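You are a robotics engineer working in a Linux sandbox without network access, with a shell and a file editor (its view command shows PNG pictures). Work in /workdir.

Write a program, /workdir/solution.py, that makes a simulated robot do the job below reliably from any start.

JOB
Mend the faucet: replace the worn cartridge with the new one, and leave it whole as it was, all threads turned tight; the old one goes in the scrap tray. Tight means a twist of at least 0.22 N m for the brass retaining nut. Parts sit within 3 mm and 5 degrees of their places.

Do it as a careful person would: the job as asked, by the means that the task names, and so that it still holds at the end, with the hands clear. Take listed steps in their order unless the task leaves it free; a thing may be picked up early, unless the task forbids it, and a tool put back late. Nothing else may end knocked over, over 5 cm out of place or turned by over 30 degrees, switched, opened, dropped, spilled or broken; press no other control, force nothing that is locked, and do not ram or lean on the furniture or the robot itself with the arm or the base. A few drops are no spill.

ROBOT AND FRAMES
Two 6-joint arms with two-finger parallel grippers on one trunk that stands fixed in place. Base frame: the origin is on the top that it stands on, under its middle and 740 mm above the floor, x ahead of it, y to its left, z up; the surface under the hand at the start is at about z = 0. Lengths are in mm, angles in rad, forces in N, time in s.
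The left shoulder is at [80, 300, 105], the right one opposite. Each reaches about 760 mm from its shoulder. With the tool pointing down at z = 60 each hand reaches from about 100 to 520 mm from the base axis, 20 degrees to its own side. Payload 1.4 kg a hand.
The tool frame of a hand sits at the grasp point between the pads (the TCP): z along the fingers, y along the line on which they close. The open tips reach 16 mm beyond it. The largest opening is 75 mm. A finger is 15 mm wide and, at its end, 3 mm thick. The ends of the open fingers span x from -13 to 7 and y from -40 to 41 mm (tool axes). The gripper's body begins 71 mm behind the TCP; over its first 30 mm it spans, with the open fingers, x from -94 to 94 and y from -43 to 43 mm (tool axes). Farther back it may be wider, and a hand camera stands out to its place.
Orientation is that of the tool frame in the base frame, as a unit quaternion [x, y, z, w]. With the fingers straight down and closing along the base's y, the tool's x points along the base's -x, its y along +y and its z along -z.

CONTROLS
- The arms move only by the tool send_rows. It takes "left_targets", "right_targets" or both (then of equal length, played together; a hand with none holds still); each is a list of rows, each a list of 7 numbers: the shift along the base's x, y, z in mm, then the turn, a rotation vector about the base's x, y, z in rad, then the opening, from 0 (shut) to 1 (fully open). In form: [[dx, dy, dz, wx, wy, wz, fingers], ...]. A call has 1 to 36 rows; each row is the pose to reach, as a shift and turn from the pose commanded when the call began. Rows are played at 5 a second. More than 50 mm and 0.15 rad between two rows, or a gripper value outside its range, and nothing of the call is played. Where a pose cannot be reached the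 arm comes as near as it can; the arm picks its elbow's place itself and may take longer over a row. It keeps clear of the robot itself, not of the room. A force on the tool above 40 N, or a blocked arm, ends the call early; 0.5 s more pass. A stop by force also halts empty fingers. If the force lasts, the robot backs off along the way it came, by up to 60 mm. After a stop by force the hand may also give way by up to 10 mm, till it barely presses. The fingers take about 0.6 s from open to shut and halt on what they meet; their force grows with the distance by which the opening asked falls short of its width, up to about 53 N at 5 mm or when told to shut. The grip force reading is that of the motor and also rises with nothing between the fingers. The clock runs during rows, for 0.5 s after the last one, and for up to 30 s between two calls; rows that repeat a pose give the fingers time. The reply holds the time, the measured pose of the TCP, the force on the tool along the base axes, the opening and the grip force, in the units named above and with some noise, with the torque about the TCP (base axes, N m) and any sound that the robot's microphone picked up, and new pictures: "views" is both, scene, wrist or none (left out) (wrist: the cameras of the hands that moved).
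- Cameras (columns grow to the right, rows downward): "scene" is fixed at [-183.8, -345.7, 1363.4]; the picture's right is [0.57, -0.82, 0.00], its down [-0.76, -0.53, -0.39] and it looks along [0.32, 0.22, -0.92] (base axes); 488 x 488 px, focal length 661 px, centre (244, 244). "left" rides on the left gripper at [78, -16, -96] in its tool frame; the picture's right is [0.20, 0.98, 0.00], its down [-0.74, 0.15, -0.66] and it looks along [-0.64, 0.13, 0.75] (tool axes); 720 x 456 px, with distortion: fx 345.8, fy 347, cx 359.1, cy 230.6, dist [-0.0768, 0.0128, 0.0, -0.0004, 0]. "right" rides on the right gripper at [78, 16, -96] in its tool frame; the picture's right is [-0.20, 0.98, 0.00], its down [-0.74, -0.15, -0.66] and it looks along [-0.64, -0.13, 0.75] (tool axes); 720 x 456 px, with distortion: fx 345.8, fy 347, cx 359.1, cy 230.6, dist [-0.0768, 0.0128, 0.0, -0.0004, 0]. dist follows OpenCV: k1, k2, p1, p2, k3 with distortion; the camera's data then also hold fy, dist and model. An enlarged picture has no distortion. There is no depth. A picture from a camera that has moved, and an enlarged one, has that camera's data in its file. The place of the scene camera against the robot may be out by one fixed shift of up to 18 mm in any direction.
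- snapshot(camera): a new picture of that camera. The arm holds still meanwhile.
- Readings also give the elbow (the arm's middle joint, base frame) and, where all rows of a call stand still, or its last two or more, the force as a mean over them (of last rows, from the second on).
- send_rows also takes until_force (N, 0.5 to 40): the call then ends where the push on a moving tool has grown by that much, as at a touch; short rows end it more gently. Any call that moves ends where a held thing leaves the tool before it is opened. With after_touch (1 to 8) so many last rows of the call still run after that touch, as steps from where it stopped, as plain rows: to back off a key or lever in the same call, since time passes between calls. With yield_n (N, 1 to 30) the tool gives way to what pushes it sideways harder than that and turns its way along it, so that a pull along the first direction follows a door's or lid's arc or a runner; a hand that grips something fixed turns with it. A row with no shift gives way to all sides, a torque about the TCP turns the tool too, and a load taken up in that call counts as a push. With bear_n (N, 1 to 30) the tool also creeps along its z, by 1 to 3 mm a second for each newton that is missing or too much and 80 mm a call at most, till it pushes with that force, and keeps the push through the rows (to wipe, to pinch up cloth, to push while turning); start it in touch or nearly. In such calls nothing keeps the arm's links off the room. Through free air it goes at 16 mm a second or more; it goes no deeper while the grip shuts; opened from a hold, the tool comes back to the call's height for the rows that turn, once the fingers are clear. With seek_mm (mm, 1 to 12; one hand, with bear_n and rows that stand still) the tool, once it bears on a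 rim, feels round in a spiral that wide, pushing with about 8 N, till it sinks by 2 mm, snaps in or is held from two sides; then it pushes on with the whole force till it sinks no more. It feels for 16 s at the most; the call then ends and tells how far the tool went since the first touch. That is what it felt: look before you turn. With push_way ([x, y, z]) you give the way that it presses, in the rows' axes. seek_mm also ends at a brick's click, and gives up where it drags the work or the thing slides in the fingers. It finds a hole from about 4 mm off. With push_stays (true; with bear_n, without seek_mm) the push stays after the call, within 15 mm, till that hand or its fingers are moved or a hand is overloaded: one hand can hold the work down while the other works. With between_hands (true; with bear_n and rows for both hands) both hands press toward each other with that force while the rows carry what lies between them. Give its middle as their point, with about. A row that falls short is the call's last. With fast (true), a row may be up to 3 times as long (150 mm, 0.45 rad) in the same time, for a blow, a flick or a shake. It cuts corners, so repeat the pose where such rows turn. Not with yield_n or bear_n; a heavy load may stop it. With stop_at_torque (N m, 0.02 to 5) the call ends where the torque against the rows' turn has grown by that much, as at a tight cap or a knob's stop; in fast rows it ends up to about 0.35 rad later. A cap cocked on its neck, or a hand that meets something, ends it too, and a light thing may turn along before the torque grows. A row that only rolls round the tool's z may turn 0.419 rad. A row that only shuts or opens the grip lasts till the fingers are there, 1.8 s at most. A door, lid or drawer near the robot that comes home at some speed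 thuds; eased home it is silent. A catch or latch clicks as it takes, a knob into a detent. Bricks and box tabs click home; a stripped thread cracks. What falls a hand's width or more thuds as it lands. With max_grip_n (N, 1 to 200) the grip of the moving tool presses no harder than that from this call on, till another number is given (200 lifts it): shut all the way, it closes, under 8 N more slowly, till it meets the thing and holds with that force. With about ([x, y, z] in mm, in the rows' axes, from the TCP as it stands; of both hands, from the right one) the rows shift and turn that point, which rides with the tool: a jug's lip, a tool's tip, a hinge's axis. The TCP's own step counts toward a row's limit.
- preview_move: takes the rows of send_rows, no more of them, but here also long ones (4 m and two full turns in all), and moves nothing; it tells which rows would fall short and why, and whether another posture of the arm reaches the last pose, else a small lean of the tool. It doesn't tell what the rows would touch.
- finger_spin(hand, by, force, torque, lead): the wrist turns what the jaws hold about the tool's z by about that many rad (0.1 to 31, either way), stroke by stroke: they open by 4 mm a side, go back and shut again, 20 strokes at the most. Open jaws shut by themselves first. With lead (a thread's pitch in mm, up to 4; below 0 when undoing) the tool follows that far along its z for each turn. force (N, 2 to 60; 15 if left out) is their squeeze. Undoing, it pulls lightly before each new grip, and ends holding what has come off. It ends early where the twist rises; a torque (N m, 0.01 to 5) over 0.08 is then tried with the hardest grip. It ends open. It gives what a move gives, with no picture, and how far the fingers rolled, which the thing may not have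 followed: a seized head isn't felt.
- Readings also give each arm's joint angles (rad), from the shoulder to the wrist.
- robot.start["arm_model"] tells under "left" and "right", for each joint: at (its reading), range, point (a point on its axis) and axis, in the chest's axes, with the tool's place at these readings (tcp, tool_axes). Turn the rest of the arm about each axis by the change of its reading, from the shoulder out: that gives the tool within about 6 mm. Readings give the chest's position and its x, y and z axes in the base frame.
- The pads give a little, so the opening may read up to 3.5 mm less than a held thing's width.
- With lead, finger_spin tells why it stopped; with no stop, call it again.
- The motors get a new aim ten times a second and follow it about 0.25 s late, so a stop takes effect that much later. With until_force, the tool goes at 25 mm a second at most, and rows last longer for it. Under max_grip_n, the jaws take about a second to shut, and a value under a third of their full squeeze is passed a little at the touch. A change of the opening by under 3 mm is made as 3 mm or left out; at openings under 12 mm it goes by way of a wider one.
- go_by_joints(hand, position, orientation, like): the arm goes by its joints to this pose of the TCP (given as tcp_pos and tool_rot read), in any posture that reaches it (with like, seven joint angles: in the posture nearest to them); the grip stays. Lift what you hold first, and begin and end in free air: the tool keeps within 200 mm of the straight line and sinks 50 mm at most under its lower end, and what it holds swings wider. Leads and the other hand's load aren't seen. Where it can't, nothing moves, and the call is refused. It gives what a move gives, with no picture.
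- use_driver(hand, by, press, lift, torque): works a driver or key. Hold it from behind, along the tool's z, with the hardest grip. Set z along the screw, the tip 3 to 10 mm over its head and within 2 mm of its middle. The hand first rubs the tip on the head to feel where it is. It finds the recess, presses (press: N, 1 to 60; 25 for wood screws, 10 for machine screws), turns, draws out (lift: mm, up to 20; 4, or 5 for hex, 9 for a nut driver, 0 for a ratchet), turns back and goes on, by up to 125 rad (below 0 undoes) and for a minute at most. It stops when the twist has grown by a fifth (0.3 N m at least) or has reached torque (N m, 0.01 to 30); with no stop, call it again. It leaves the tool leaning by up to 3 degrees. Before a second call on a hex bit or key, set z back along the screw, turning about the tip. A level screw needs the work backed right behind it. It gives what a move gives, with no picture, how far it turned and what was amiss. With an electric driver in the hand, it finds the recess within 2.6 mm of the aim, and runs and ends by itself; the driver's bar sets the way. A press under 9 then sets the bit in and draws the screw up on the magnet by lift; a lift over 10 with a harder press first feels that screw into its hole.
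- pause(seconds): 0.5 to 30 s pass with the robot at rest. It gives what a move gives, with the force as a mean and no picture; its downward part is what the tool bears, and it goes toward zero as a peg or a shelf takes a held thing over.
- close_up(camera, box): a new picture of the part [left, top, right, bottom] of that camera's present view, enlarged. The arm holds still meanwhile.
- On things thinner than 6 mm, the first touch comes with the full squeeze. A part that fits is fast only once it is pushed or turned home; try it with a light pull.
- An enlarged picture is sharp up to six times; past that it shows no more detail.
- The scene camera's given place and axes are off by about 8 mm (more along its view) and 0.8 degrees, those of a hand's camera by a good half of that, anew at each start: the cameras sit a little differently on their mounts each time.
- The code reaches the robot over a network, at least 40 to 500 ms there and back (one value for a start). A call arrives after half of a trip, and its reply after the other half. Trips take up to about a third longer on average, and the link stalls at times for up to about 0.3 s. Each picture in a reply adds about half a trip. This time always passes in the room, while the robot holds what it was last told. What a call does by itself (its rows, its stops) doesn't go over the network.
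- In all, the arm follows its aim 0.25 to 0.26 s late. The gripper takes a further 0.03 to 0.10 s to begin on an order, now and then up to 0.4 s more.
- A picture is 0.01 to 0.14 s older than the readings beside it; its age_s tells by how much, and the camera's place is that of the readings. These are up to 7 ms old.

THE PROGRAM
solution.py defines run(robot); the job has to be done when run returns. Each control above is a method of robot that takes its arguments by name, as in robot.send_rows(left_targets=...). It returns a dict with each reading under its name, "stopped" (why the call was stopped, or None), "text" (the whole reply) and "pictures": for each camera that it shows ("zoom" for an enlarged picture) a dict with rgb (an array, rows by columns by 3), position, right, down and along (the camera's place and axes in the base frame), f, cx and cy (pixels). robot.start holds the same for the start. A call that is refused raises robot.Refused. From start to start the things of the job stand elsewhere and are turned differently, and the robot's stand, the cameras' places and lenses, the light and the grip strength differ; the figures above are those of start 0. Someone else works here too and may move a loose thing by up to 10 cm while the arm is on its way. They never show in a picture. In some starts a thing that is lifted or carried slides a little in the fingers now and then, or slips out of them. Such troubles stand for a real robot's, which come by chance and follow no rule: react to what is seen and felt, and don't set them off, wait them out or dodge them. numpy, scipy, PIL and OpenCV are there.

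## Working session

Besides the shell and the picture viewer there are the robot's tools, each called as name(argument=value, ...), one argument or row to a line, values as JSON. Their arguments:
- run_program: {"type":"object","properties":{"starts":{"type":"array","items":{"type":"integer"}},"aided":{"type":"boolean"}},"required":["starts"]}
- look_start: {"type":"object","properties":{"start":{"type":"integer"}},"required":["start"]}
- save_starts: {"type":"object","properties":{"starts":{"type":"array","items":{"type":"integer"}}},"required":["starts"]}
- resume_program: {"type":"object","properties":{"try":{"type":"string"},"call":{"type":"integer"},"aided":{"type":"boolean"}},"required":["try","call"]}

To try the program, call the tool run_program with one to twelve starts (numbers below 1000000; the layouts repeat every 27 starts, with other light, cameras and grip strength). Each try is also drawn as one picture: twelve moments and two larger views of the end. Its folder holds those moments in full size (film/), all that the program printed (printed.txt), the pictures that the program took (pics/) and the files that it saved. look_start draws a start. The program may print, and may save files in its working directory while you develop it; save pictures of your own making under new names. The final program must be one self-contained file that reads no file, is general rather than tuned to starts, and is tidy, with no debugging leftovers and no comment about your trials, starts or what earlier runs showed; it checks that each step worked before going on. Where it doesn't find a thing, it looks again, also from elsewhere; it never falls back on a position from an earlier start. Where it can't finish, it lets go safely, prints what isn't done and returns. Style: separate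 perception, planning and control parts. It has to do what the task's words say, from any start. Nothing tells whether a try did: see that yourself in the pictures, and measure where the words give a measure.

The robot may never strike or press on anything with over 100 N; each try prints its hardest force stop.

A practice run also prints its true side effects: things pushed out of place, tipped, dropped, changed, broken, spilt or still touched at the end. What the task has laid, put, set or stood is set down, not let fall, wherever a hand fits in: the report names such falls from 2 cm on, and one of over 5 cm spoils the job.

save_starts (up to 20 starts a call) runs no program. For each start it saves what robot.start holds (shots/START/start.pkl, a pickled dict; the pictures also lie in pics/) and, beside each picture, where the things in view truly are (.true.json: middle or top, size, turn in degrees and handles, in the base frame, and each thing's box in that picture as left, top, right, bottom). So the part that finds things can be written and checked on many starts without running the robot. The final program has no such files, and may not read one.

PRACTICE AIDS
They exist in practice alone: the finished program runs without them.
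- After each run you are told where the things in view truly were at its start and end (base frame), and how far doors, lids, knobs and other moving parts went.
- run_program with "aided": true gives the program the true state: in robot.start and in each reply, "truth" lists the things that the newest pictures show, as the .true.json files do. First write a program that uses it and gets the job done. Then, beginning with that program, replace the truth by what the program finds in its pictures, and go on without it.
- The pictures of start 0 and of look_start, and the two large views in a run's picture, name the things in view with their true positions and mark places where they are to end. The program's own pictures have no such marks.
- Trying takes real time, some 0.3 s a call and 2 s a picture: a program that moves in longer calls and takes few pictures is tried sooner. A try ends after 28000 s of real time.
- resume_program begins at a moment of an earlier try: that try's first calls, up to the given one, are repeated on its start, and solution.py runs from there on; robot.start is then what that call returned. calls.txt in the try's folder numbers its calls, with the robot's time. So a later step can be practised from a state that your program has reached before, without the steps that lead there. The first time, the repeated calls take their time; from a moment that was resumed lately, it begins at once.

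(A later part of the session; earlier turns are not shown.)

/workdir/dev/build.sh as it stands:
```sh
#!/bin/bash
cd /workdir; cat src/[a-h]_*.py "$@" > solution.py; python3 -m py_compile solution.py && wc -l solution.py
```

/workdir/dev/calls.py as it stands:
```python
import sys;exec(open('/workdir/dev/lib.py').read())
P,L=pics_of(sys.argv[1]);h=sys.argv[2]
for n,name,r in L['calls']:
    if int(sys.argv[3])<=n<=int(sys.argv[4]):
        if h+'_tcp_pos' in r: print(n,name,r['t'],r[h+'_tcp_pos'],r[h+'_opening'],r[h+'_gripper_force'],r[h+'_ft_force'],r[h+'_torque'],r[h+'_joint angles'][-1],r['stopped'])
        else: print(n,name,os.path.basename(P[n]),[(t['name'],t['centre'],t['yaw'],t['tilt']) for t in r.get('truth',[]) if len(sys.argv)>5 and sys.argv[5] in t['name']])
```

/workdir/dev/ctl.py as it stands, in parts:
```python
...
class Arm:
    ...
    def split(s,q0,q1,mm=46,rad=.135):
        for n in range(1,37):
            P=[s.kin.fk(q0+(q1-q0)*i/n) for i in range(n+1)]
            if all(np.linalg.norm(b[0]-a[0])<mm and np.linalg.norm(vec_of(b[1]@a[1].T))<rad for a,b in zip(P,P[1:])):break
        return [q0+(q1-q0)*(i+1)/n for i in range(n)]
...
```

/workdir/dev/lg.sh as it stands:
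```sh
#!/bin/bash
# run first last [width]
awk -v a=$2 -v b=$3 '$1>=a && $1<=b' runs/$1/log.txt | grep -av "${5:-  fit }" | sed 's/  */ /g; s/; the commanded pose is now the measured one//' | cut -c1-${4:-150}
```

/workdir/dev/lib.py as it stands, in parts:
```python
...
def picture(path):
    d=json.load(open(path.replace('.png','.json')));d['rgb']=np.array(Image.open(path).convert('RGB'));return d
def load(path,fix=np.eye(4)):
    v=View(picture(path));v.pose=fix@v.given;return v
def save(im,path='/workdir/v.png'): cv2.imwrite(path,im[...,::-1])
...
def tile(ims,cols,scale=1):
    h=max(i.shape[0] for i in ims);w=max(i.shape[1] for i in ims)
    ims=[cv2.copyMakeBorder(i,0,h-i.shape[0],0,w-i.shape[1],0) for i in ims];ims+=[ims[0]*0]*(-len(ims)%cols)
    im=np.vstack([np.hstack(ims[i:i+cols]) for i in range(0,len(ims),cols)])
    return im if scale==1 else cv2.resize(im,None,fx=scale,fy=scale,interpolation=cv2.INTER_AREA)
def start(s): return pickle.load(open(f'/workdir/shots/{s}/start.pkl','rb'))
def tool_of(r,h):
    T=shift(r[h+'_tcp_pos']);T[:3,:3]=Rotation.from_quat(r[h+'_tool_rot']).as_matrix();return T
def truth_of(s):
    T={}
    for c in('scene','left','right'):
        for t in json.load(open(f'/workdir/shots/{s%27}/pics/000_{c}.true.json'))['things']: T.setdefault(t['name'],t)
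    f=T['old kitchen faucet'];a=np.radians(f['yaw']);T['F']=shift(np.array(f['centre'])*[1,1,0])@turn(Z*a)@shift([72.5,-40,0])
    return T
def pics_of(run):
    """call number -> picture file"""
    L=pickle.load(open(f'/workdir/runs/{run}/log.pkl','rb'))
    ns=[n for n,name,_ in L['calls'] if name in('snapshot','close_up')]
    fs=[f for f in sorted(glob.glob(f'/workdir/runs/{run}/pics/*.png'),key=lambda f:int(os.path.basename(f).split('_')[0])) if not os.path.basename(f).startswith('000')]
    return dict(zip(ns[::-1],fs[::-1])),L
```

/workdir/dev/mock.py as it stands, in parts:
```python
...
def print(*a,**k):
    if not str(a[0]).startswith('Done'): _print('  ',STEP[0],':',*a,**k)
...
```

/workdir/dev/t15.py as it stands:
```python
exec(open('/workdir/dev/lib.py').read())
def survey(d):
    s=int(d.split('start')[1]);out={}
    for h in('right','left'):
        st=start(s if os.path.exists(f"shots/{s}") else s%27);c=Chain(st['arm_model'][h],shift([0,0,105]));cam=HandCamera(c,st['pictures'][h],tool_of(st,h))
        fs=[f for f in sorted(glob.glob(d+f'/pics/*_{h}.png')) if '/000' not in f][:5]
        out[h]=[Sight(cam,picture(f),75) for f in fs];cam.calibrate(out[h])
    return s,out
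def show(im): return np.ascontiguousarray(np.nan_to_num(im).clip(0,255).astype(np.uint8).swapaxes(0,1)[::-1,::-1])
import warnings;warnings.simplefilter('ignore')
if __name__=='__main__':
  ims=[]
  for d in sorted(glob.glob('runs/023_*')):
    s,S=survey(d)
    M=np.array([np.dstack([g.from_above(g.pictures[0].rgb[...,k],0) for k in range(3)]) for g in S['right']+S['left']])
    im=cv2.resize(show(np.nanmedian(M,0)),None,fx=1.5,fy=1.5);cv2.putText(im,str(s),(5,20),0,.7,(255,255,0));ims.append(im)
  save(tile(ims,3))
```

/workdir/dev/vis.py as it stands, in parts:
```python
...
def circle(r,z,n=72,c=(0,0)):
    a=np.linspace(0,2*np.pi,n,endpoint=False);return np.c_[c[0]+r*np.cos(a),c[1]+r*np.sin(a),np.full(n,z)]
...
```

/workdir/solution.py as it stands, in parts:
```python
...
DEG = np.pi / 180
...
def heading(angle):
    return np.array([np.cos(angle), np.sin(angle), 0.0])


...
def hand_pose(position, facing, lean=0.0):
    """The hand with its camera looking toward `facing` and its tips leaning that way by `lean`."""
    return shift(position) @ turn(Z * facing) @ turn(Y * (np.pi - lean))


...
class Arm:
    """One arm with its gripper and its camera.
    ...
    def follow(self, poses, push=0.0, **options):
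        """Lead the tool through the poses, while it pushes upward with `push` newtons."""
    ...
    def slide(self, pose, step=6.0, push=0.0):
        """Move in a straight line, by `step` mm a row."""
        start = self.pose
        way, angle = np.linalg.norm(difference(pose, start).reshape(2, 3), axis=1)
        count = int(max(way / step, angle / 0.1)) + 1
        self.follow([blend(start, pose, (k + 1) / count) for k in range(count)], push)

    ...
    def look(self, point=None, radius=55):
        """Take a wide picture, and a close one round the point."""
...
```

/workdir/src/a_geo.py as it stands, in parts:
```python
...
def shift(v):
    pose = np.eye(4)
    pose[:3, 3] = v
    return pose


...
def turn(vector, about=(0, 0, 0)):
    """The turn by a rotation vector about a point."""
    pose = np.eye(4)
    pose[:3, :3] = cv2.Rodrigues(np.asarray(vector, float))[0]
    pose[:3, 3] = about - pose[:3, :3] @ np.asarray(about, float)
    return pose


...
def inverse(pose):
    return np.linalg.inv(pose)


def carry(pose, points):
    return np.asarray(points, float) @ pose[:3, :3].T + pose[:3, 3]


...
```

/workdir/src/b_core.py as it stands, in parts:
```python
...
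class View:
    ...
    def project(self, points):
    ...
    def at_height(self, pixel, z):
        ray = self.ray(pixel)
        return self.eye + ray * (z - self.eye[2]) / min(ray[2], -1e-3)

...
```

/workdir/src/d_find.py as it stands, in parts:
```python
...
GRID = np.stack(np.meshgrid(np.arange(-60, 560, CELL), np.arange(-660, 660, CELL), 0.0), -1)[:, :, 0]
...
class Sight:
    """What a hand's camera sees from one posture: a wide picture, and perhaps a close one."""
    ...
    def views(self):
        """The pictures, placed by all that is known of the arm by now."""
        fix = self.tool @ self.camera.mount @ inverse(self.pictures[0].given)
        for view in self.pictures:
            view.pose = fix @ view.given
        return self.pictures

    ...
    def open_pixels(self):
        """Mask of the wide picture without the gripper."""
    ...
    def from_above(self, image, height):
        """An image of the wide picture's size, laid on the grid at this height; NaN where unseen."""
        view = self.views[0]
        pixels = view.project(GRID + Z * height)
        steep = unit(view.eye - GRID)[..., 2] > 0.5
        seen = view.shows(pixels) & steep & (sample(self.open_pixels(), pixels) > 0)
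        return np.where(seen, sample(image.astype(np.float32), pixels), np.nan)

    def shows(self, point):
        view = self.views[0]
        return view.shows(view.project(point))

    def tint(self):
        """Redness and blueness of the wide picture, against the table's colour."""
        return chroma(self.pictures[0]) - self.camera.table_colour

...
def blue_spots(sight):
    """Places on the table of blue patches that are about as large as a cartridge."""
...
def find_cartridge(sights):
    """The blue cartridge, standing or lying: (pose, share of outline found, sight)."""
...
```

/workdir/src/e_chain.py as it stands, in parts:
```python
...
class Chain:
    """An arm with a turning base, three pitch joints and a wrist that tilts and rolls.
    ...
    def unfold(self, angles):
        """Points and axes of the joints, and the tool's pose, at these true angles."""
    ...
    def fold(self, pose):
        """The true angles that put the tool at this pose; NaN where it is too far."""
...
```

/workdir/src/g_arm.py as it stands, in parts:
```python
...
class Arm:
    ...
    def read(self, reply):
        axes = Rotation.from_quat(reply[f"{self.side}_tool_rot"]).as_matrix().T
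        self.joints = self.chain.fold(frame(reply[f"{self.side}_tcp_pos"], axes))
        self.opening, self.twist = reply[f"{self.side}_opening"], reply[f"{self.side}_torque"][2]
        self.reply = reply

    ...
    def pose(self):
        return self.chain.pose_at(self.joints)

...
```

```bash
cd /workdir; bash dev/lg.sh 029_start34 160 200 190 | head -50; echo; bash dev/lg.sh 029_start32 190 400 130 | head -40
```

```text
160 t=275 slide z=156.5 push 0 [0.2 -0.7 -9.3 -1.0 0.7 -0.1] f [-1 -3 -12]
164 t=281 shut 31.4 31.2 53.0
165 t=287 stroke False lift 6.4 twist 0.0 open 31.2 [0.4 2.8 0.4 0.8 -0.1 -0.2]
166 t=289 slide z=157.0 push 0 [0.1 -0.3 -1.6 -0.2 0.2 0.0] f [-1 -1 -2]
167 t=291 slide z=196.6 push 0 [0.1 -1.5 1.0 -0.4 -0.2 -0.4] f [0 1 -2]
167 t=291 set_down nut [452 -468 0]
168 t=298 ! send_rows the right forearm leant on something, up to 143 N | hardest press of base, trunk or arm so far: 142 N | stops so far: 1 | stopped in row 28 (right hand): the arm was bl
168 t=298 Trouble: stopped in row 28 (right hand): the arm was blocked (forearm on something outside).
169 t=299 ! send_rows the right forearm leant on something, up to 35 N | hardest press of base, trunk or arm so far: 142 N | stops so far: 2 | stopped in row 3 (right hand): the arm was bloc
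169 t=299 Stopped: stopped in row 3 (right hand): the arm was blocked. Not done: unscrew the nut, put the worn cartridge in the tray, put the new cartridge in, seat the new cartridge, put th
170 t=300 ! send_rows hardest press of base, trunk or arm so far: 142 N | stops so far: 2
171 t=301 ! go_by_joints hardest press of base, trunk or arm so far: 142 N | stops so far: 2
172 t=304 ! send_rows hardest press of base, trunk or arm so far: 142 N | stops so far: 2
172 t=304 travel right [271 -415 215] [-1.8 2.0 -0.3 0.4 0.7 -0.1]

190 t=373 travel left [369 490 117] [1.3 1.0 1.0 0.4 -0.3 -0.2]
192 t=373 see worn cartridge True [364.2 492.5 53.6] tilt 11 T [351.0, 490.0, 42.0] yaw 59.0 tilt 10 z [0.0, 84.0]
192 t=373 take worn cartridge
195 t=377 see worn cartridge True [364.8 492.0 53.0] tilt 12 T [351.0, 490.0, 42.0] yaw 59.0 tilt 10 z [0.0, 84.0]
196 t=380 shut 22.7 22.3 57.9
197 t=383 slide z=111.1 push 0 [2.8 0.4 -0.7 0.0 -0.1 -0.1] f [-3 -1 -2]
198 t=387 travel left [410 493 225] [-0.3 0.8 -3.1 -0.0 0.4 -0.3]
200 t=390 travel left [180 508 225] [-0.3 2.8 2.3 1.7 0.4 -0.2]
202 t=393 travel left [268 420 225] [-1.9 -1.6 -2.1 -0.1 0.4 -1.1]
204 t=395 travel left [300 300 225] [-1.2 0.3 3.0 0.3 -0.7 -0.1]
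206 t=398 travel left [268 180 225] [-0.7 0.4 -0.7 -0.1 0.1 -0.5]
208 t=400 travel left [180 92 225] [-0.9 1.5 0.9 -0.1 -0.5 0.1]
209 t=400 set_down worn cartridge [364 496 4]
210 t=406 travel left [363 498 102] [0.0 1.7 0.3 0.3 0.1 -0.3]
212 t=406 see worn cartridge True [363.7 499.2 87.9] tilt 0 T [351.0, 497.0, 77.0] yaw 59.0 tilt 2 z [37.0, 117.0]
213 t=409 slide z=72.7 push 0 [0.2 -0.4 0.1 0.1 -0.1 -0.0] f [-0 1 1]
214 t=411 slide z=66.7 push 0 [0.5 1.5 2.4 0.0 -0.3 0.2] f [0 -1 3]
215 t=413 slide z=60.7 push 0 [1.2 0.3 8.1 0.2 -0.5 -0.1] f [3 1 8]
218 t=417 slide z=120.4 push 0 [1.3 0.5 0.1 -0.1 -0.1 -0.0] f [-1 -0 -2]
220 t=417 see worn cartridge True [372.6 491.1 54.0] tilt 12 T [359.0, 490.0, 42.0] yaw 55.0 tilt 10 z [0.0, 84.0]
221 t=423 travel left [411 491 225] [1.2 0.5 -1.1 0.2 -0.2 -0.2]
223 t=426 travel left [180 508 225] [-0.1 -0.6 2.1 0.7 0.1 -0.1]
225 t=429 travel left [268 420 225] [0.1 1.9 -1.4 -0.2 0.1 -0.8]
227 t=431 travel left [300 300 225] [-1.6 -0.5 0.9 0.4 -0.4 0.1]
229 t=434 travel left [268 180 225] [-3.2 -0.0 -1.1 -0.2 0.8 -0.9]
231 t=437 travel left [180 92 225] [0.0 1.9 0.5 -0.2 -0.4 0.0]
232 t=437 Trouble: the scrap tray is not to be seen.
234 t=440 hover left worn cartridge lean 4
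235 t=444 travel left [374 489 118] [0.4 -0.3 -2.4 0.1 0.0 -0.3]
237 t=444 see worn cartridge True [372.0 491.8 54.0] tilt 11 T [359.0, 490.0, 42.0] yaw 55.0 tilt 10 z [0.0, 84.0]
237 t=444 take worn cartridge
240 t=448 see worn cartridge True [373.1 491.4 52.8] tilt 11 T [359.0, 490.0, 42.0] yaw 55.0 tilt 10 z [0.0, 84.0]
241 t=454 settle [1.9 0.6 3.9 0.2 -0.2 -0.0] sag [-0.1 -0.6 -0.0 0.3 0.4 -0.1]
242 t=457 settle [0.2 -0.4 -0.4 -0.0 0.3 0.2] sag [0.6 -0.0 0.2 0.2 0.1 0.0]
243 t=459 shut 22.7 22.6 57.8
244 t=461 slide z=110.0 push 0 [0.3 0.3 -2.3 -0.1 0.1 0.1] f [-2 -1 -2]
245 t=466 travel left [411 491 225] [-2.1 0.1 -5.0 -0.4 0.9 -0.3]
247 t=469 travel left [180 508 225] [-0.5 4.4 -1.2 1.0 0.4 0.0]
249 t=472 travel left [268 420 225] [0.5 2.0 -2.1 -0.3 0.6 -0.8]
251 t=474 travel left [300 300 225] [-2.5 0.7 0.5 -0.3 -0.0 -0.1]
```

```bash
cd /workdir; python3 dev/calls.py 029_start34 right 166 170; grep -a "^168" runs/029_start34/log.txt | cut -c1-400; ls runs/029_start34/film runs/029_start34/pics | tail -8; python3 - <<'E'
exec(open('/workdir/dev/lib.py').read())
fs=sorted(glob.glob('runs/029_start34/pics/*_scene.png'))[-1:]+sorted(glob.glob('runs/029_start34/film/*'))[-3:]
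print(fs)
save(tile([cv2.resize(np.array(Image.open(f).convert('RGB')),(700,700)) for f in fs[:1]+fs[-1:]],2))
for t in json.load(open('/workdir/shots/34/pics/000_scene.true.json'))['things']: print({k:t[k] for k in t if k in('name','centre','size','yaw')})
E
```

```text
166 send_rows 288.9 [209.0, -171.8, 159.0] 31.2 52.9 [-0.6, -1.2, -1.6] [0.03, -0.04, 0.01] -1.576 None
167 send_rows 291.3 [207.7, -175.1, 202.7] 31.2 53.2 [0.1, 1.1, -1.8] [0.02, -0.02, -0.01] -1.571 None
168 send_rows 297.6 [462.2, -479.3, 180.5] 31.2 52.7 [-3.9, 1.4, -4.5] [0.11, 0.23, 0.05] 0.12 stopped in row 28 (right hand): the arm was blocked (forearm on something outside); the commanded pose is now the measured one
169 send_rows 298.8 [467.0, -481.4, 186.6] 31.2 53.4 [3.3, -1.6, 1.1] [0.01, 0.0, 0.01] 0.119 stopped in row 3 (right hand): the arm was blocked; the commanded pose is now the measured one
170 send_rows 300.3 [476.5, -486.4, 222.6] 31.2 53.0 [0.0, 0.1, -2.8] [-0.1, -0.17, -0.01] 0.119 None
168 t=298     ! send_rows the right forearm leant on something, up to 143 N | hardest press of base, trunk or arm so far: 142 N | stops so far: 1 | stopped in row 28 (right hand): the arm was blocked (forearm on something outside); the commanded pose is now the measured one
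168 t=298 Trouble: stopped in row 28 (right hand): the arm was blocked (forearm on something outside); the commanded pose is now the measured one.
149_right.json
149_right.png
150_zoom.json
150_zoom.png
205_scene.json
205_scene.png
206_zoom.json
206_zoom.png
['runs/029_start34/pics/205_scene.png', 'runs/029_start34/film/09_232s.png', 'runs/029_start34/film/10_275s.png', 'runs/029_start34/film/11_304s.png']
{'name': 'old kitchen faucet', 'centre': [251.0, -109.0, 64.0], 'size': [245.0, 180.0, 127.0], 'yaw': -87.0}
{'name': 'new cartridge', 'centre': [363.0, -450.0, 17.0], 'size': [34.0, 34.0, 79.0], 'yaw': 20.0}
{'name': 'chrome dome', 'centre': [214.0, -183.0, 129.0], 'size': [50.0, 50.0, 28.0], 'yaw': -87.0}
{'name': 'faucet lever', 'centre': [181.0, -184.0, 155.0], 'size': [36.0, 103.0, 23.0], 'yaw': -87.0}
{'name': 'faucet scrap', 'size': [104.0, 144.0], 'yaw': -77.0}
{'name': 'scrap tray', 'centre': [287.0, 254.0, 15.0], 'size': [110.0, 150.0, 30.0], 'yaw': -77.0}
{'name': 'spare part board', 'centre': [280.0, -361.0, 8.0], 'size': [90.0, 90.0, 15.0], 'yaw': -63.0}
{'name': 'leaflet', 'centre': [545.0, 7.0, 133.0], 'size': [420.0, 193.0, 265.0], 'yaw': -94.0}
{'name': 'work light cord', 'centre': [819.0, -386.0, 52.0]}
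```

View /workdir/v.png

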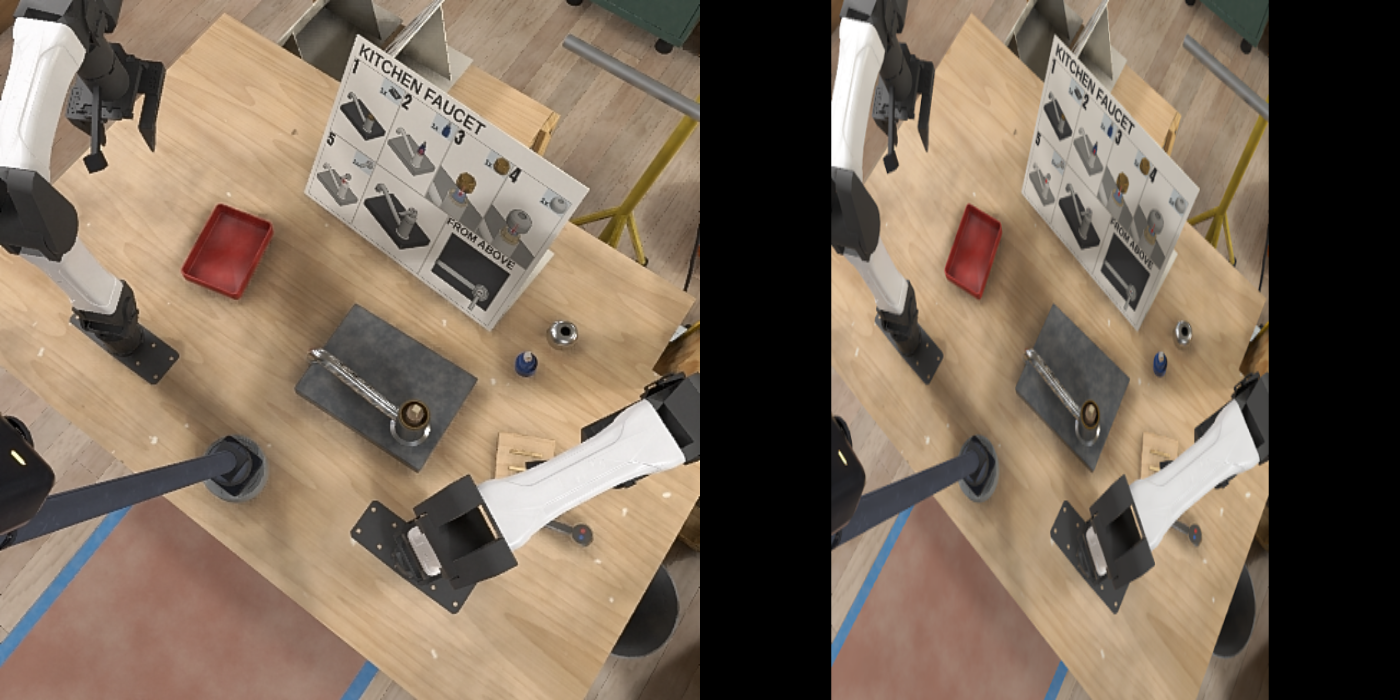

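```bash
cd /workdir; python3 - <<'E'
exec(open('/workdir/dev/lib.py').read())
v=load('runs/029_start34/pics/205_scene.png')
for z in (200,300,400,500): print(z, v.at_height((394,29),z), v.at_height((487,80),z))
print(v.project([[462,-479,180],[462,-479,350],[400,-450,400]]))
P,L=pics_of('029_start34')
ns=sorted(P)[:3]
ims=[np.array(Image.open(P[n]).convert('RGB')) for n in ns]+[np.array(Image.open('runs/029_start34/pics/000_right.png').convert('RGB'))]
save(tile(ims,2))
for n,name,r in L['calls']:
    if n==168: print(r['right_elbow'],r['right_joint angles'])
E
```

```text
200 [857.91 -45.79 200.  ] [ 856.3  -287.21  200.  ]
300 [760.41 -68.08 300.  ] [ 758.99 -282.81  300.  ]
400 [662.92 -90.36 400.  ] [ 661.68 -278.41  400.  ]
500 [ 565.43 -112.65  500.  ] [ 564.36 -274.01  500.  ]
[[479.65 267.62]
 [527.26 240.03]
 [510.79 249.95]]
[220.9, -373.9, 317.9] [-0.429, 0.635, 0.0, 0.747, 1.438, 1.578, 0.12]
```

View /workdir/v.png

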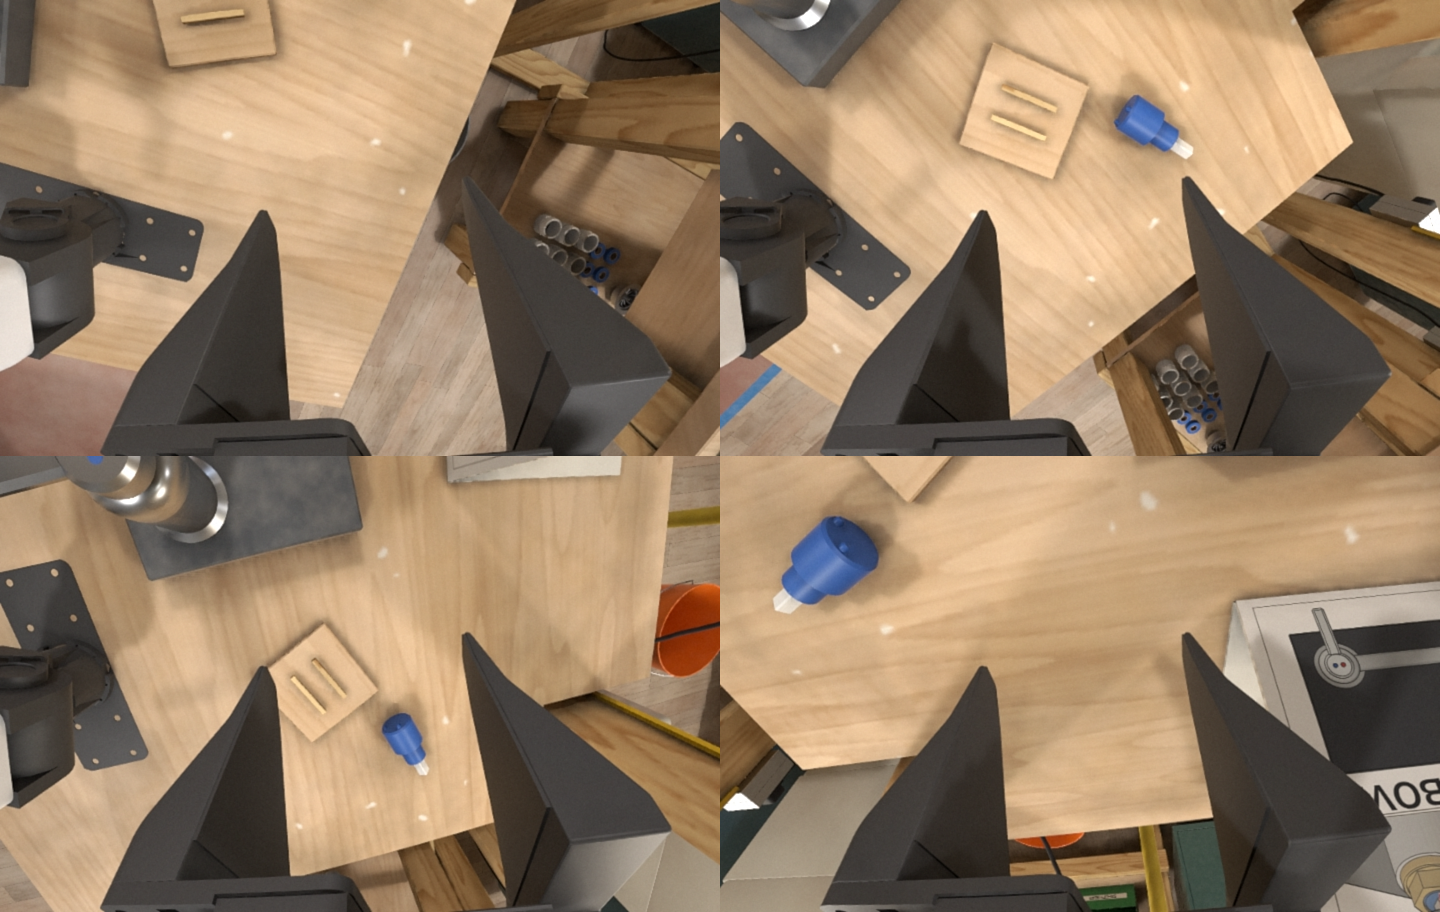

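```bash
cd /workdir; grep -a -H -o "the [a-z]* [a-z ]* leant on something, up to [0-9]* N" runs/*/log.txt runs/*/printed.txt runs/*/calls.txt 2>/dev/null | sort | uniq -c | cut -c1-140 | head -30; python3 - <<'E'
exec(open('/workdir/dev/lib.py').read())
P,L=pics_of('029_start34')
out=[]
for n in sorted(P):
    if 'right' in P[n]:
        v=load(P[n]);q=v.project(np.array([[440,-500,400.],[440,-560,100]]))
        if v.shows(q).any(): out.append(n);print(n,q.round(0).tolist(),v.eye)
E
```

```text
      3 runs/029_start27/log.txt:the left wrist leant on something, up to 4 N
      8 runs/029_start27/log.txt:the left wrist leant on something, up to 5 N
      1 runs/029_start34/log.txt:the right forearm leant on something, up to 143 N
      1 runs/029_start34/log.txt:the right forearm leant on something, up to 35 N
7 [[-13077731404.0, -40837934.0], [594.0, 155.0]] [ 276.1 -369.4  336.3]
9 [[1328.0, 1181.0], [502.0, 377.0]] [ 279.4 -250.3  342.1]
41 [[360.0, 683.0], [275.0, 397.0]] [ 123.9 -122.7  314.4]
43 [[-2428988759.0, -7242804715.0], [461.0, 371.0]] [ 342.2 -351.1  163.1]
89 [[1133.0, 1837.0], [551.0, 377.0]] [ 170.8 -407.4  122.2]
97 [[1382.0, 2299.0], [551.0, 373.0]] [ 175.3 -409.   145.3]
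```

View /workdir/runs/029_start34/film.png

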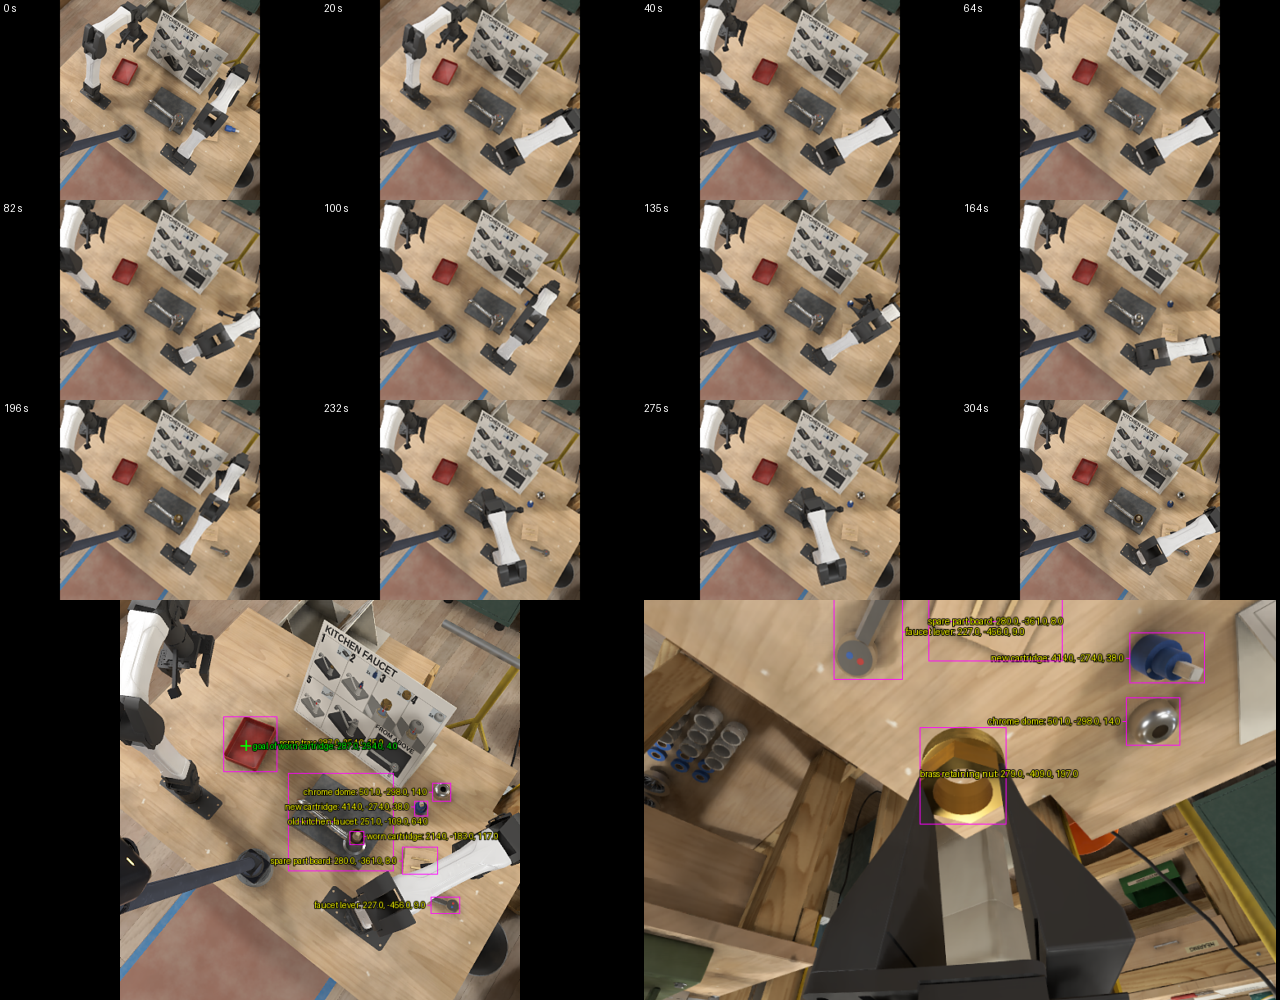

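```bash
cd /workdir; python3 - <<'E'
exec(open('/workdir/dev/lib.py').read())
P,L=pics_of('029_start34');st=start(34);c=Chain(st['arm_model']['right'],shift([0,0,105]))
for n,name,r in L['calls']:
    if n in(168,169,170):
        q=c.fold(tool_of(r,'right'));print(n,c.unfold(q)[0].round(0).tolist())
# views that look toward the place
pts=np.array([[430,-470,390.]])
for run in ['029_start34','029_start36','029_start30','029_start53']:
  P,L=pics_of(run)
  for n in sorted(P):
    if 'zoom' not in P[n] and 'scene' not in P[n]:
        v=load(P[n]);q=v.project(pts)
        if v.shows(q).any() and (pts[0]-v.eye)@v.pose[:3,2]>0 and q[0,1]<400: print(run,n,q.round(0).tolist(),v.eye)
E
```

```text
168 [[60.0, -300.0, 64.0], [78.0, -308.0, 105.0], [221.0, -373.0, 318.0], [429.0, -469.0, 422.0], [485.0, -494.0, 365.0], [461.0, -483.0, 319.0]]
169 [[60.0, -300.0, 64.0], [78.0, -308.0, 105.0], [224.0, -375.0, 315.0], [429.0, -469.0, 428.0], [485.0, -495.0, 371.0], [462.0, -485.0, 325.0]]
170 [[60.0, -300.0, 64.0], [78.0, -308.0, 105.0], [220.0, -373.0, 318.0], [411.0, -461.0, 457.0], [474.0, -490.0, 409.0], [456.0, -482.0, 359.0]]
029_start53 34 [[669.0, 348.0]] [336.7 -37.  304.3]
```

```bash
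cd /workdir; cp solution.py /tmp/sol_029.py; cat > dev/x_room.py <<'E'

def run(robot):
    arms = [Arm(robot, "right"), Arm(robot, "left")]
    for arm in arms:
        arm.slide(hand_pose(arm.chain.base + (270, 0, 170), 0), step=40)
        for az in (10, 45):
            a = az * DEG * arm.sense
            arm.follow([hand_pose(arm.chain.base + 270 * heading(a) + 260 * Z, a, 45 * DEG)])
            arm.look()
E
dev/build.sh dev/x_room.py; tail -3 solution.py
```

```text
1665 solution.py
            a = az * DEG * arm.sense
            arm.follow([hand_pose(arm.chain.base + 270 * heading(a) + 260 * Z, a, 45 * DEG)])
            arm.look()
```

run_program(
  starts=[34,32],
  aided=true,
)

```text
start 34: the program ran to its end; ended at 12 s after 10 calls; force stops 0; side effects: none; picture: runs/031_start34/film.png
truly, at the start (base frame, mm): old kitchen faucet middle [251.0, -109.0, 64.0], turned -87.0 degrees; new cartridge middle [363.0, -450.0, 17.0], turned 20.0 degrees; chrome dome middle [214.0, -183.0, 129.0], turned -87.0 degrees; faucet lever middle [181.0, -184.0, 155.0], turned -87.0 degrees; faucet scrap top [287.0, 254.0, 4.0], turned -77.0 degrees; scrap tray middle [287.0, 254.0, 15.0], turned -77.0 degrees; spare part board middle [280.0, -361.0, 8.0], turned -63.0 degrees; leaflet middle [545.0, 7.0, 133.0], turned -94.0 degrees; work light cord middle [819.0, -386.0, 52.0]
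truly, at the end (base frame, mm): old kitchen faucet middle [251.0, -109.0, 64.0], turned -87.0 degrees; new cartridge middle [363.0, -450.0, 17.0], turned 20.0 degrees; chrome dome middle [214.0, -183.0, 129.0], turned -87.0 degrees; faucet lever middle [181.0, -184.0, 155.0], turned -87.0 degrees; faucet scrap top [287.0, 254.0, 4.0], turned -77.0 degrees; spare part board middle [280.0, -361.0, 8.0], turned -63.0 degrees; scrap tray middle [287.0, 254.0, 15.0], turned -77.0 degrees

start 32: the program ran to its end; ended at 15 s after 10 calls; force stops 0; side effects: none; picture: runs/031_start32/film.png
truly, at the start (base frame, mm): old kitchen faucet middle [240.0, 74.0, 64.0], turned -62.0 degrees; new cartridge middle [310.0, -237.0, 38.0], turned -76.0 degrees; chrome dome middle [238.0, -9.0, 129.0], turned -62.0 degrees; faucet lever middle [209.0, -24.0, 155.0], turned -62.0 degrees; faucet scrap top [346.0, 484.0, 4.0], turned -120.0 degrees; spare part board middle [373.0, -158.0, 8.0], turned -88.0 degrees; scrap tray middle [346.0, 484.0, 15.0], turned -120.0 degrees; leaflet middle [547.0, 118.0, 133.0], turned -87.0 degrees; work light cord middle [819.0, -236.0, 52.0]
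truly, at the end (base frame, mm): old kitchen faucet middle [240.0, 74.0, 64.0], turned -62.0 degrees; new cartridge middle [310.0, -237.0, 38.0], turned -76.0 degrees; chrome dome middle [238.0, -9.0, 129.0], turned -62.0 degrees; faucet lever middle [209.0, -24.0, 155.0], turned -62.0 degrees; scrap tray middle [346.0, 484.0, 15.0], turned -120.0 degrees; spare part board middle [373.0, -158.0, 8.0], turned -88.0 degrees
```

```bash
cd /workdir; python3 - <<'E'
exec(open('/workdir/dev/lib.py').read())
ims=[]
for s in (34,32):
  for f in sorted(glob.glob(f'runs/031_start{s}/pics/*.png')):
    if '/000' in f: continue
    v=load(f);im=v.rgb.copy()
    for p in ([429,-469,422],[485,-494,365]):
        u=v.project(np.array(p,float))
        if v.shows(u) and s==34: cv2.circle(im,tuple(u.astype(int)),5,(255,0,0),2)
    ims.append(im)
save(tile(ims[:2]+ims[4:6]+ims[2:4]+ims[6:],2,.9))
E
```

```text
(no output)
```

View /workdir/v.png

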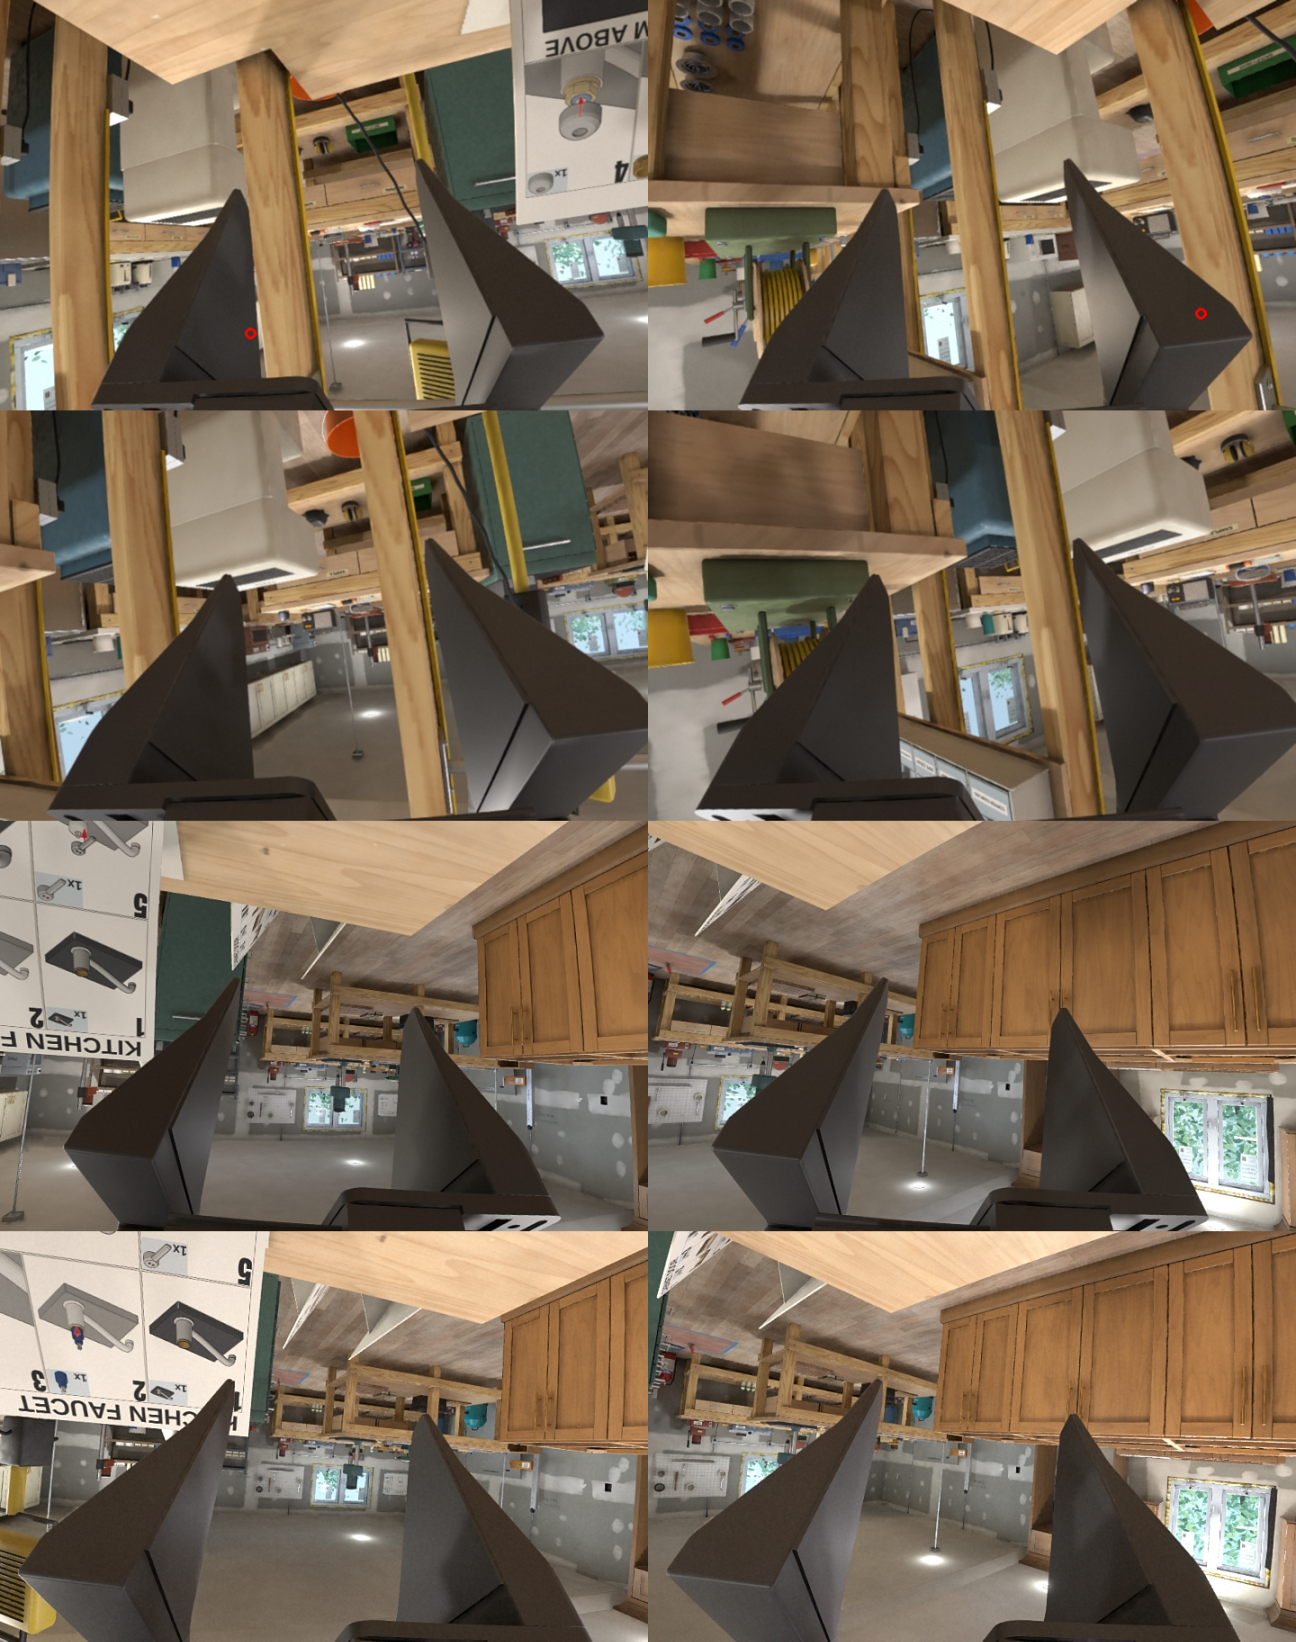

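```bash
cd /workdir; rm -f v.png; python3 - <<'E'
__name__='x'
exec(open('/workdir/dev/t15.py').read())
ims=[]
for run,h,ns in(('029_start32','left',[222,224,226]),('029_start36','right',None)):
    s,S=survey('runs/'+run);cam=S[h][0].camera;P,L=pics_of(run)
    if ns is None:
        os.system('grep -a "search\|Trouble" runs/029_start36/log.txt | cut -c1-100')
        n0=[int(l.split()[0]) for l in open('runs/'+run+'/log.txt') if 'search' in l][0];ns=[n for n in sorted(P) if n>n0][:3]
    G=[Sight(cam,picture(P[n]),60) for n in ns]
    for g in G:
        t=g.tint();m=(t[...,0]>.35) if s==32 else (t@(-1,1)>.75)
        im=g.pictures[0].rgb.copy();im[m&(g.open_pixels()>0)&(np.indices(m.shape).sum(0)%4==0)]=(0,255,0);ims.append(im)
        if s==36: print(blue_spots(g))
    if s==36: print(find_cartridge(G)[:2])
    print(cam.table_colour)
save(tile(ims,3,.7))
E
```

```text
52 t=114 Trouble: a part slipped from the fingers.
65 t=135 Trouble: a part slipped from the fingers.
194 t=396   search new cartridge
204 t=413 Trouble: the new cartridge is not to be found.
209 t=420   search new cartridge
219 t=437 Trouble: the new cartridge is not to be found.
224 t=445   search new cartridge
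234 t=462 Trouble: the new cartridge is not to be found.
[ 0.17 -0.2 ]
[]
[]
[]
(None, 0.0)
[ 0.13 -0.25]<stdin>:7: SyntaxWarning: invalid escape sequence '\|'
```

View /workdir/v.png

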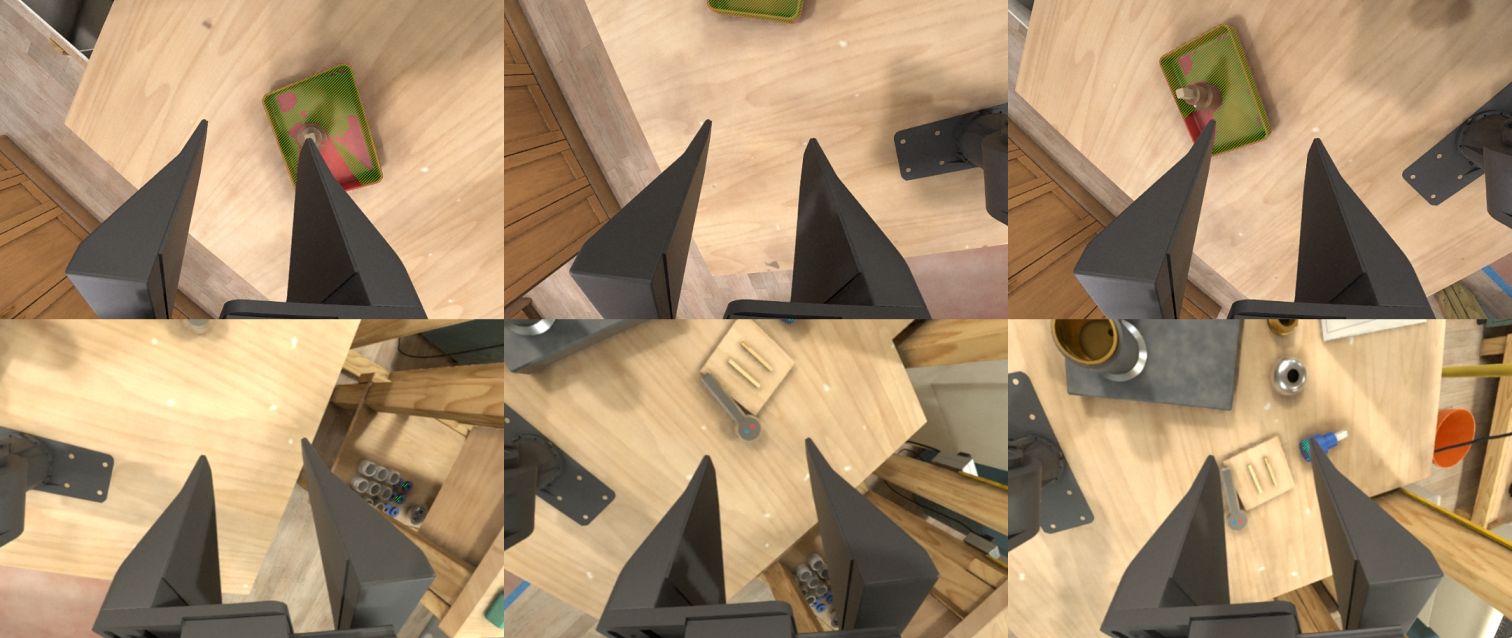

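```bash
cd /workdir; ls -d runs/023_* runs/029_* | sed 's/.*start//' | tr '\n' ' '; cat > dev/t31.py <<'E'
__name__='x'
exec(open('/workdir/dev/t15.py').read())
for d in sorted(glob.glob('runs/023_*')+glob.glob('runs/029_*')):
    try: s,S=survey(d)
    except Exception as e: print(d,e);continue
    T=truth_of(s);t=T['scrap tray'];tray=shift(np.array(t['centre'])*[1,1,0])@turn(Z*t['yaw']*DEG)
    b=(np.abs(carry(inverse(tray),GRID)[...,:2])-(55,75)).max(-1)
    ins=[];out=[]
    for g in S['left']:
        m=np.dstack([g.from_above(g.tint()[...,k],15) for k in(0,1)]);ok=np.isfinite(m[...,0])
        ins.append(m[ok&(b<-22)]);out.append(m[ok&(b>25)&(b<80)])
    ins=np.vstack(ins);out=np.vstack(out)
    c=np.array(T['new cartridge']['centre'],float);bl=[]
    for g in S['right']:
        v=g.views[0];u=v.project(c)
        if v.shows(u,30):
            x,y=u.astype(int);w=(g.tint()@(-1,1))[y-30:y+30,x-30:x+30];bl.append(np.sort(w.ravel())[-400])
    print(s,*[f"w{w}: {np.percentile(ins@(1,w),[5,50])} {np.percentile(out@(1,w),99):.2f}" for w in(0,.5,1)],'blue',np.array(bl))
E
python3 dev/t31.py
```

```text
0 1 13 18 21 23 25 26 3 6 8 9 27 28 30 32 34 36 41 45 48 53 0 w0: [0.38 0.57] 0.58 w0.5: [0.46 0.63] 0.64 w1: [0.54 0.69] 0.70 blue [0.98 0.93 0.46]
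1 w0: [0.4  0.52] 0.04 w0.5: [0.49 0.59] 0.03 w1: [0.57 0.67] 0.04 blue [1.06 0.99 0.99]
13 w0: [0.51 0.57] 0.06 w0.5: [0.57 0.62] 0.03 w1: [0.62 0.68] 0.02 blue [0.84 0.91 0.98]
18 w0: [0.4  0.52] 0.05 w0.5: [0.47 0.58] 0.03 w1: [0.54 0.64] 0.04 blue [0.97 1.03 0.99]
21 w0: [0.3  0.49] 0.04 w0.5: [0.38 0.56] 0.03 w1: [0.46 0.63] 0.03 blue [1.04 1.04]
23 w0: [0.5  0.57] 0.05 w0.5: [0.56 0.63] 0.03 w1: [0.63 0.69] 0.03 blue [0.95 1.02 0.27 0.35]
25 w0: [0.53 0.58] 0.05 w0.5: [0.59 0.64] 0.02 w1: [0.65 0.7 ] 0.02 blue [0.94 0.96]
26 w0: [0.35 0.54] 0.03 w0.5: [0.43 0.61] 0.03 w1: [0.51 0.67] 0.07 blue [0.94 0.92]
3 w0: [0.43 0.55] 0.15 w0.5: [0.51 0.62] 0.16 w1: [0.58 0.68] 0.16 blue [1.12 1.15 0.71]
6 w0: [0.34 0.55] 0.06 w0.5: [0.37 0.6 ] 0.04 w1: [0.38 0.66] 0.06 blue [1.18 1.11 1.01]
8 w0: [0.37 0.52] 0.05 w0.5: [0.46 0.59] 0.03 w1: [0.54 0.66] 0.03 blue [0.96 1.01 0.35]
9 w0: [0.41 0.57] 0.05 w0.5: [0.49 0.63] 0.04 w1: [0.57 0.69] 0.06 blue [1.06 1.04]
27 w0: [0.36 0.52] 0.57 w0.5: [0.45 0.59] 0.61 w1: [0.53 0.65] 0.67 blue [0.93 0.96 0.95]
28 w0: [0.39 0.49] 0.05 w0.5: [0.47 0.56] 0.04 w1: [0.55 0.64] 0.04 blue [1.   0.92 0.93]
30 w0: [0.45 0.56] 0.17 w0.5: [0.52 0.62] 0.18 w1: [0.6  0.68] 0.19 blue [1.16 1.13 1.07]
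32 w0: [0.36 0.45] 0.05 w0.5: [0.44 0.53] 0.05 w1: [0.53 0.61] 0.04 blue [1.04 0.96 0.95]
34 w0: [0.36 0.52] 0.05 w0.5: [0.44 0.59] 0.04 w1: [0.52 0.65] 0.04 blue [1.09 1.01 0.98]
36 w0: [0.32 0.55] 0.03 w0.5: [0.4  0.61] 0.03 w1: [0.47 0.67] 0.06 blue [1.04 1.02]
41 w0: [0.43 0.51] 0.05 w0.5: [0.51 0.58] 0.04 w1: [0.58 0.65] 0.06 blue [1.1  1.   0.32]
45 w0: [0.39 0.48] 0.05 w0.5: [0.46 0.54] 0.02 w1: [0.54 0.61] 0.05 blue [1.03 1.03 1.   0.33]
48 w0: [0.29 0.44] 0.05 w0.5: [0.37 0.52] 0.03 w1: [0.45 0.59] 0.03 blue [1.03 1.  ]
53 w0: [0.32 0.51] 0.03 w0.5: [0.4  0.57] 0.02 w1: [0.48 0.64] 0.06 blue [0.96 0.91 0.32]
```

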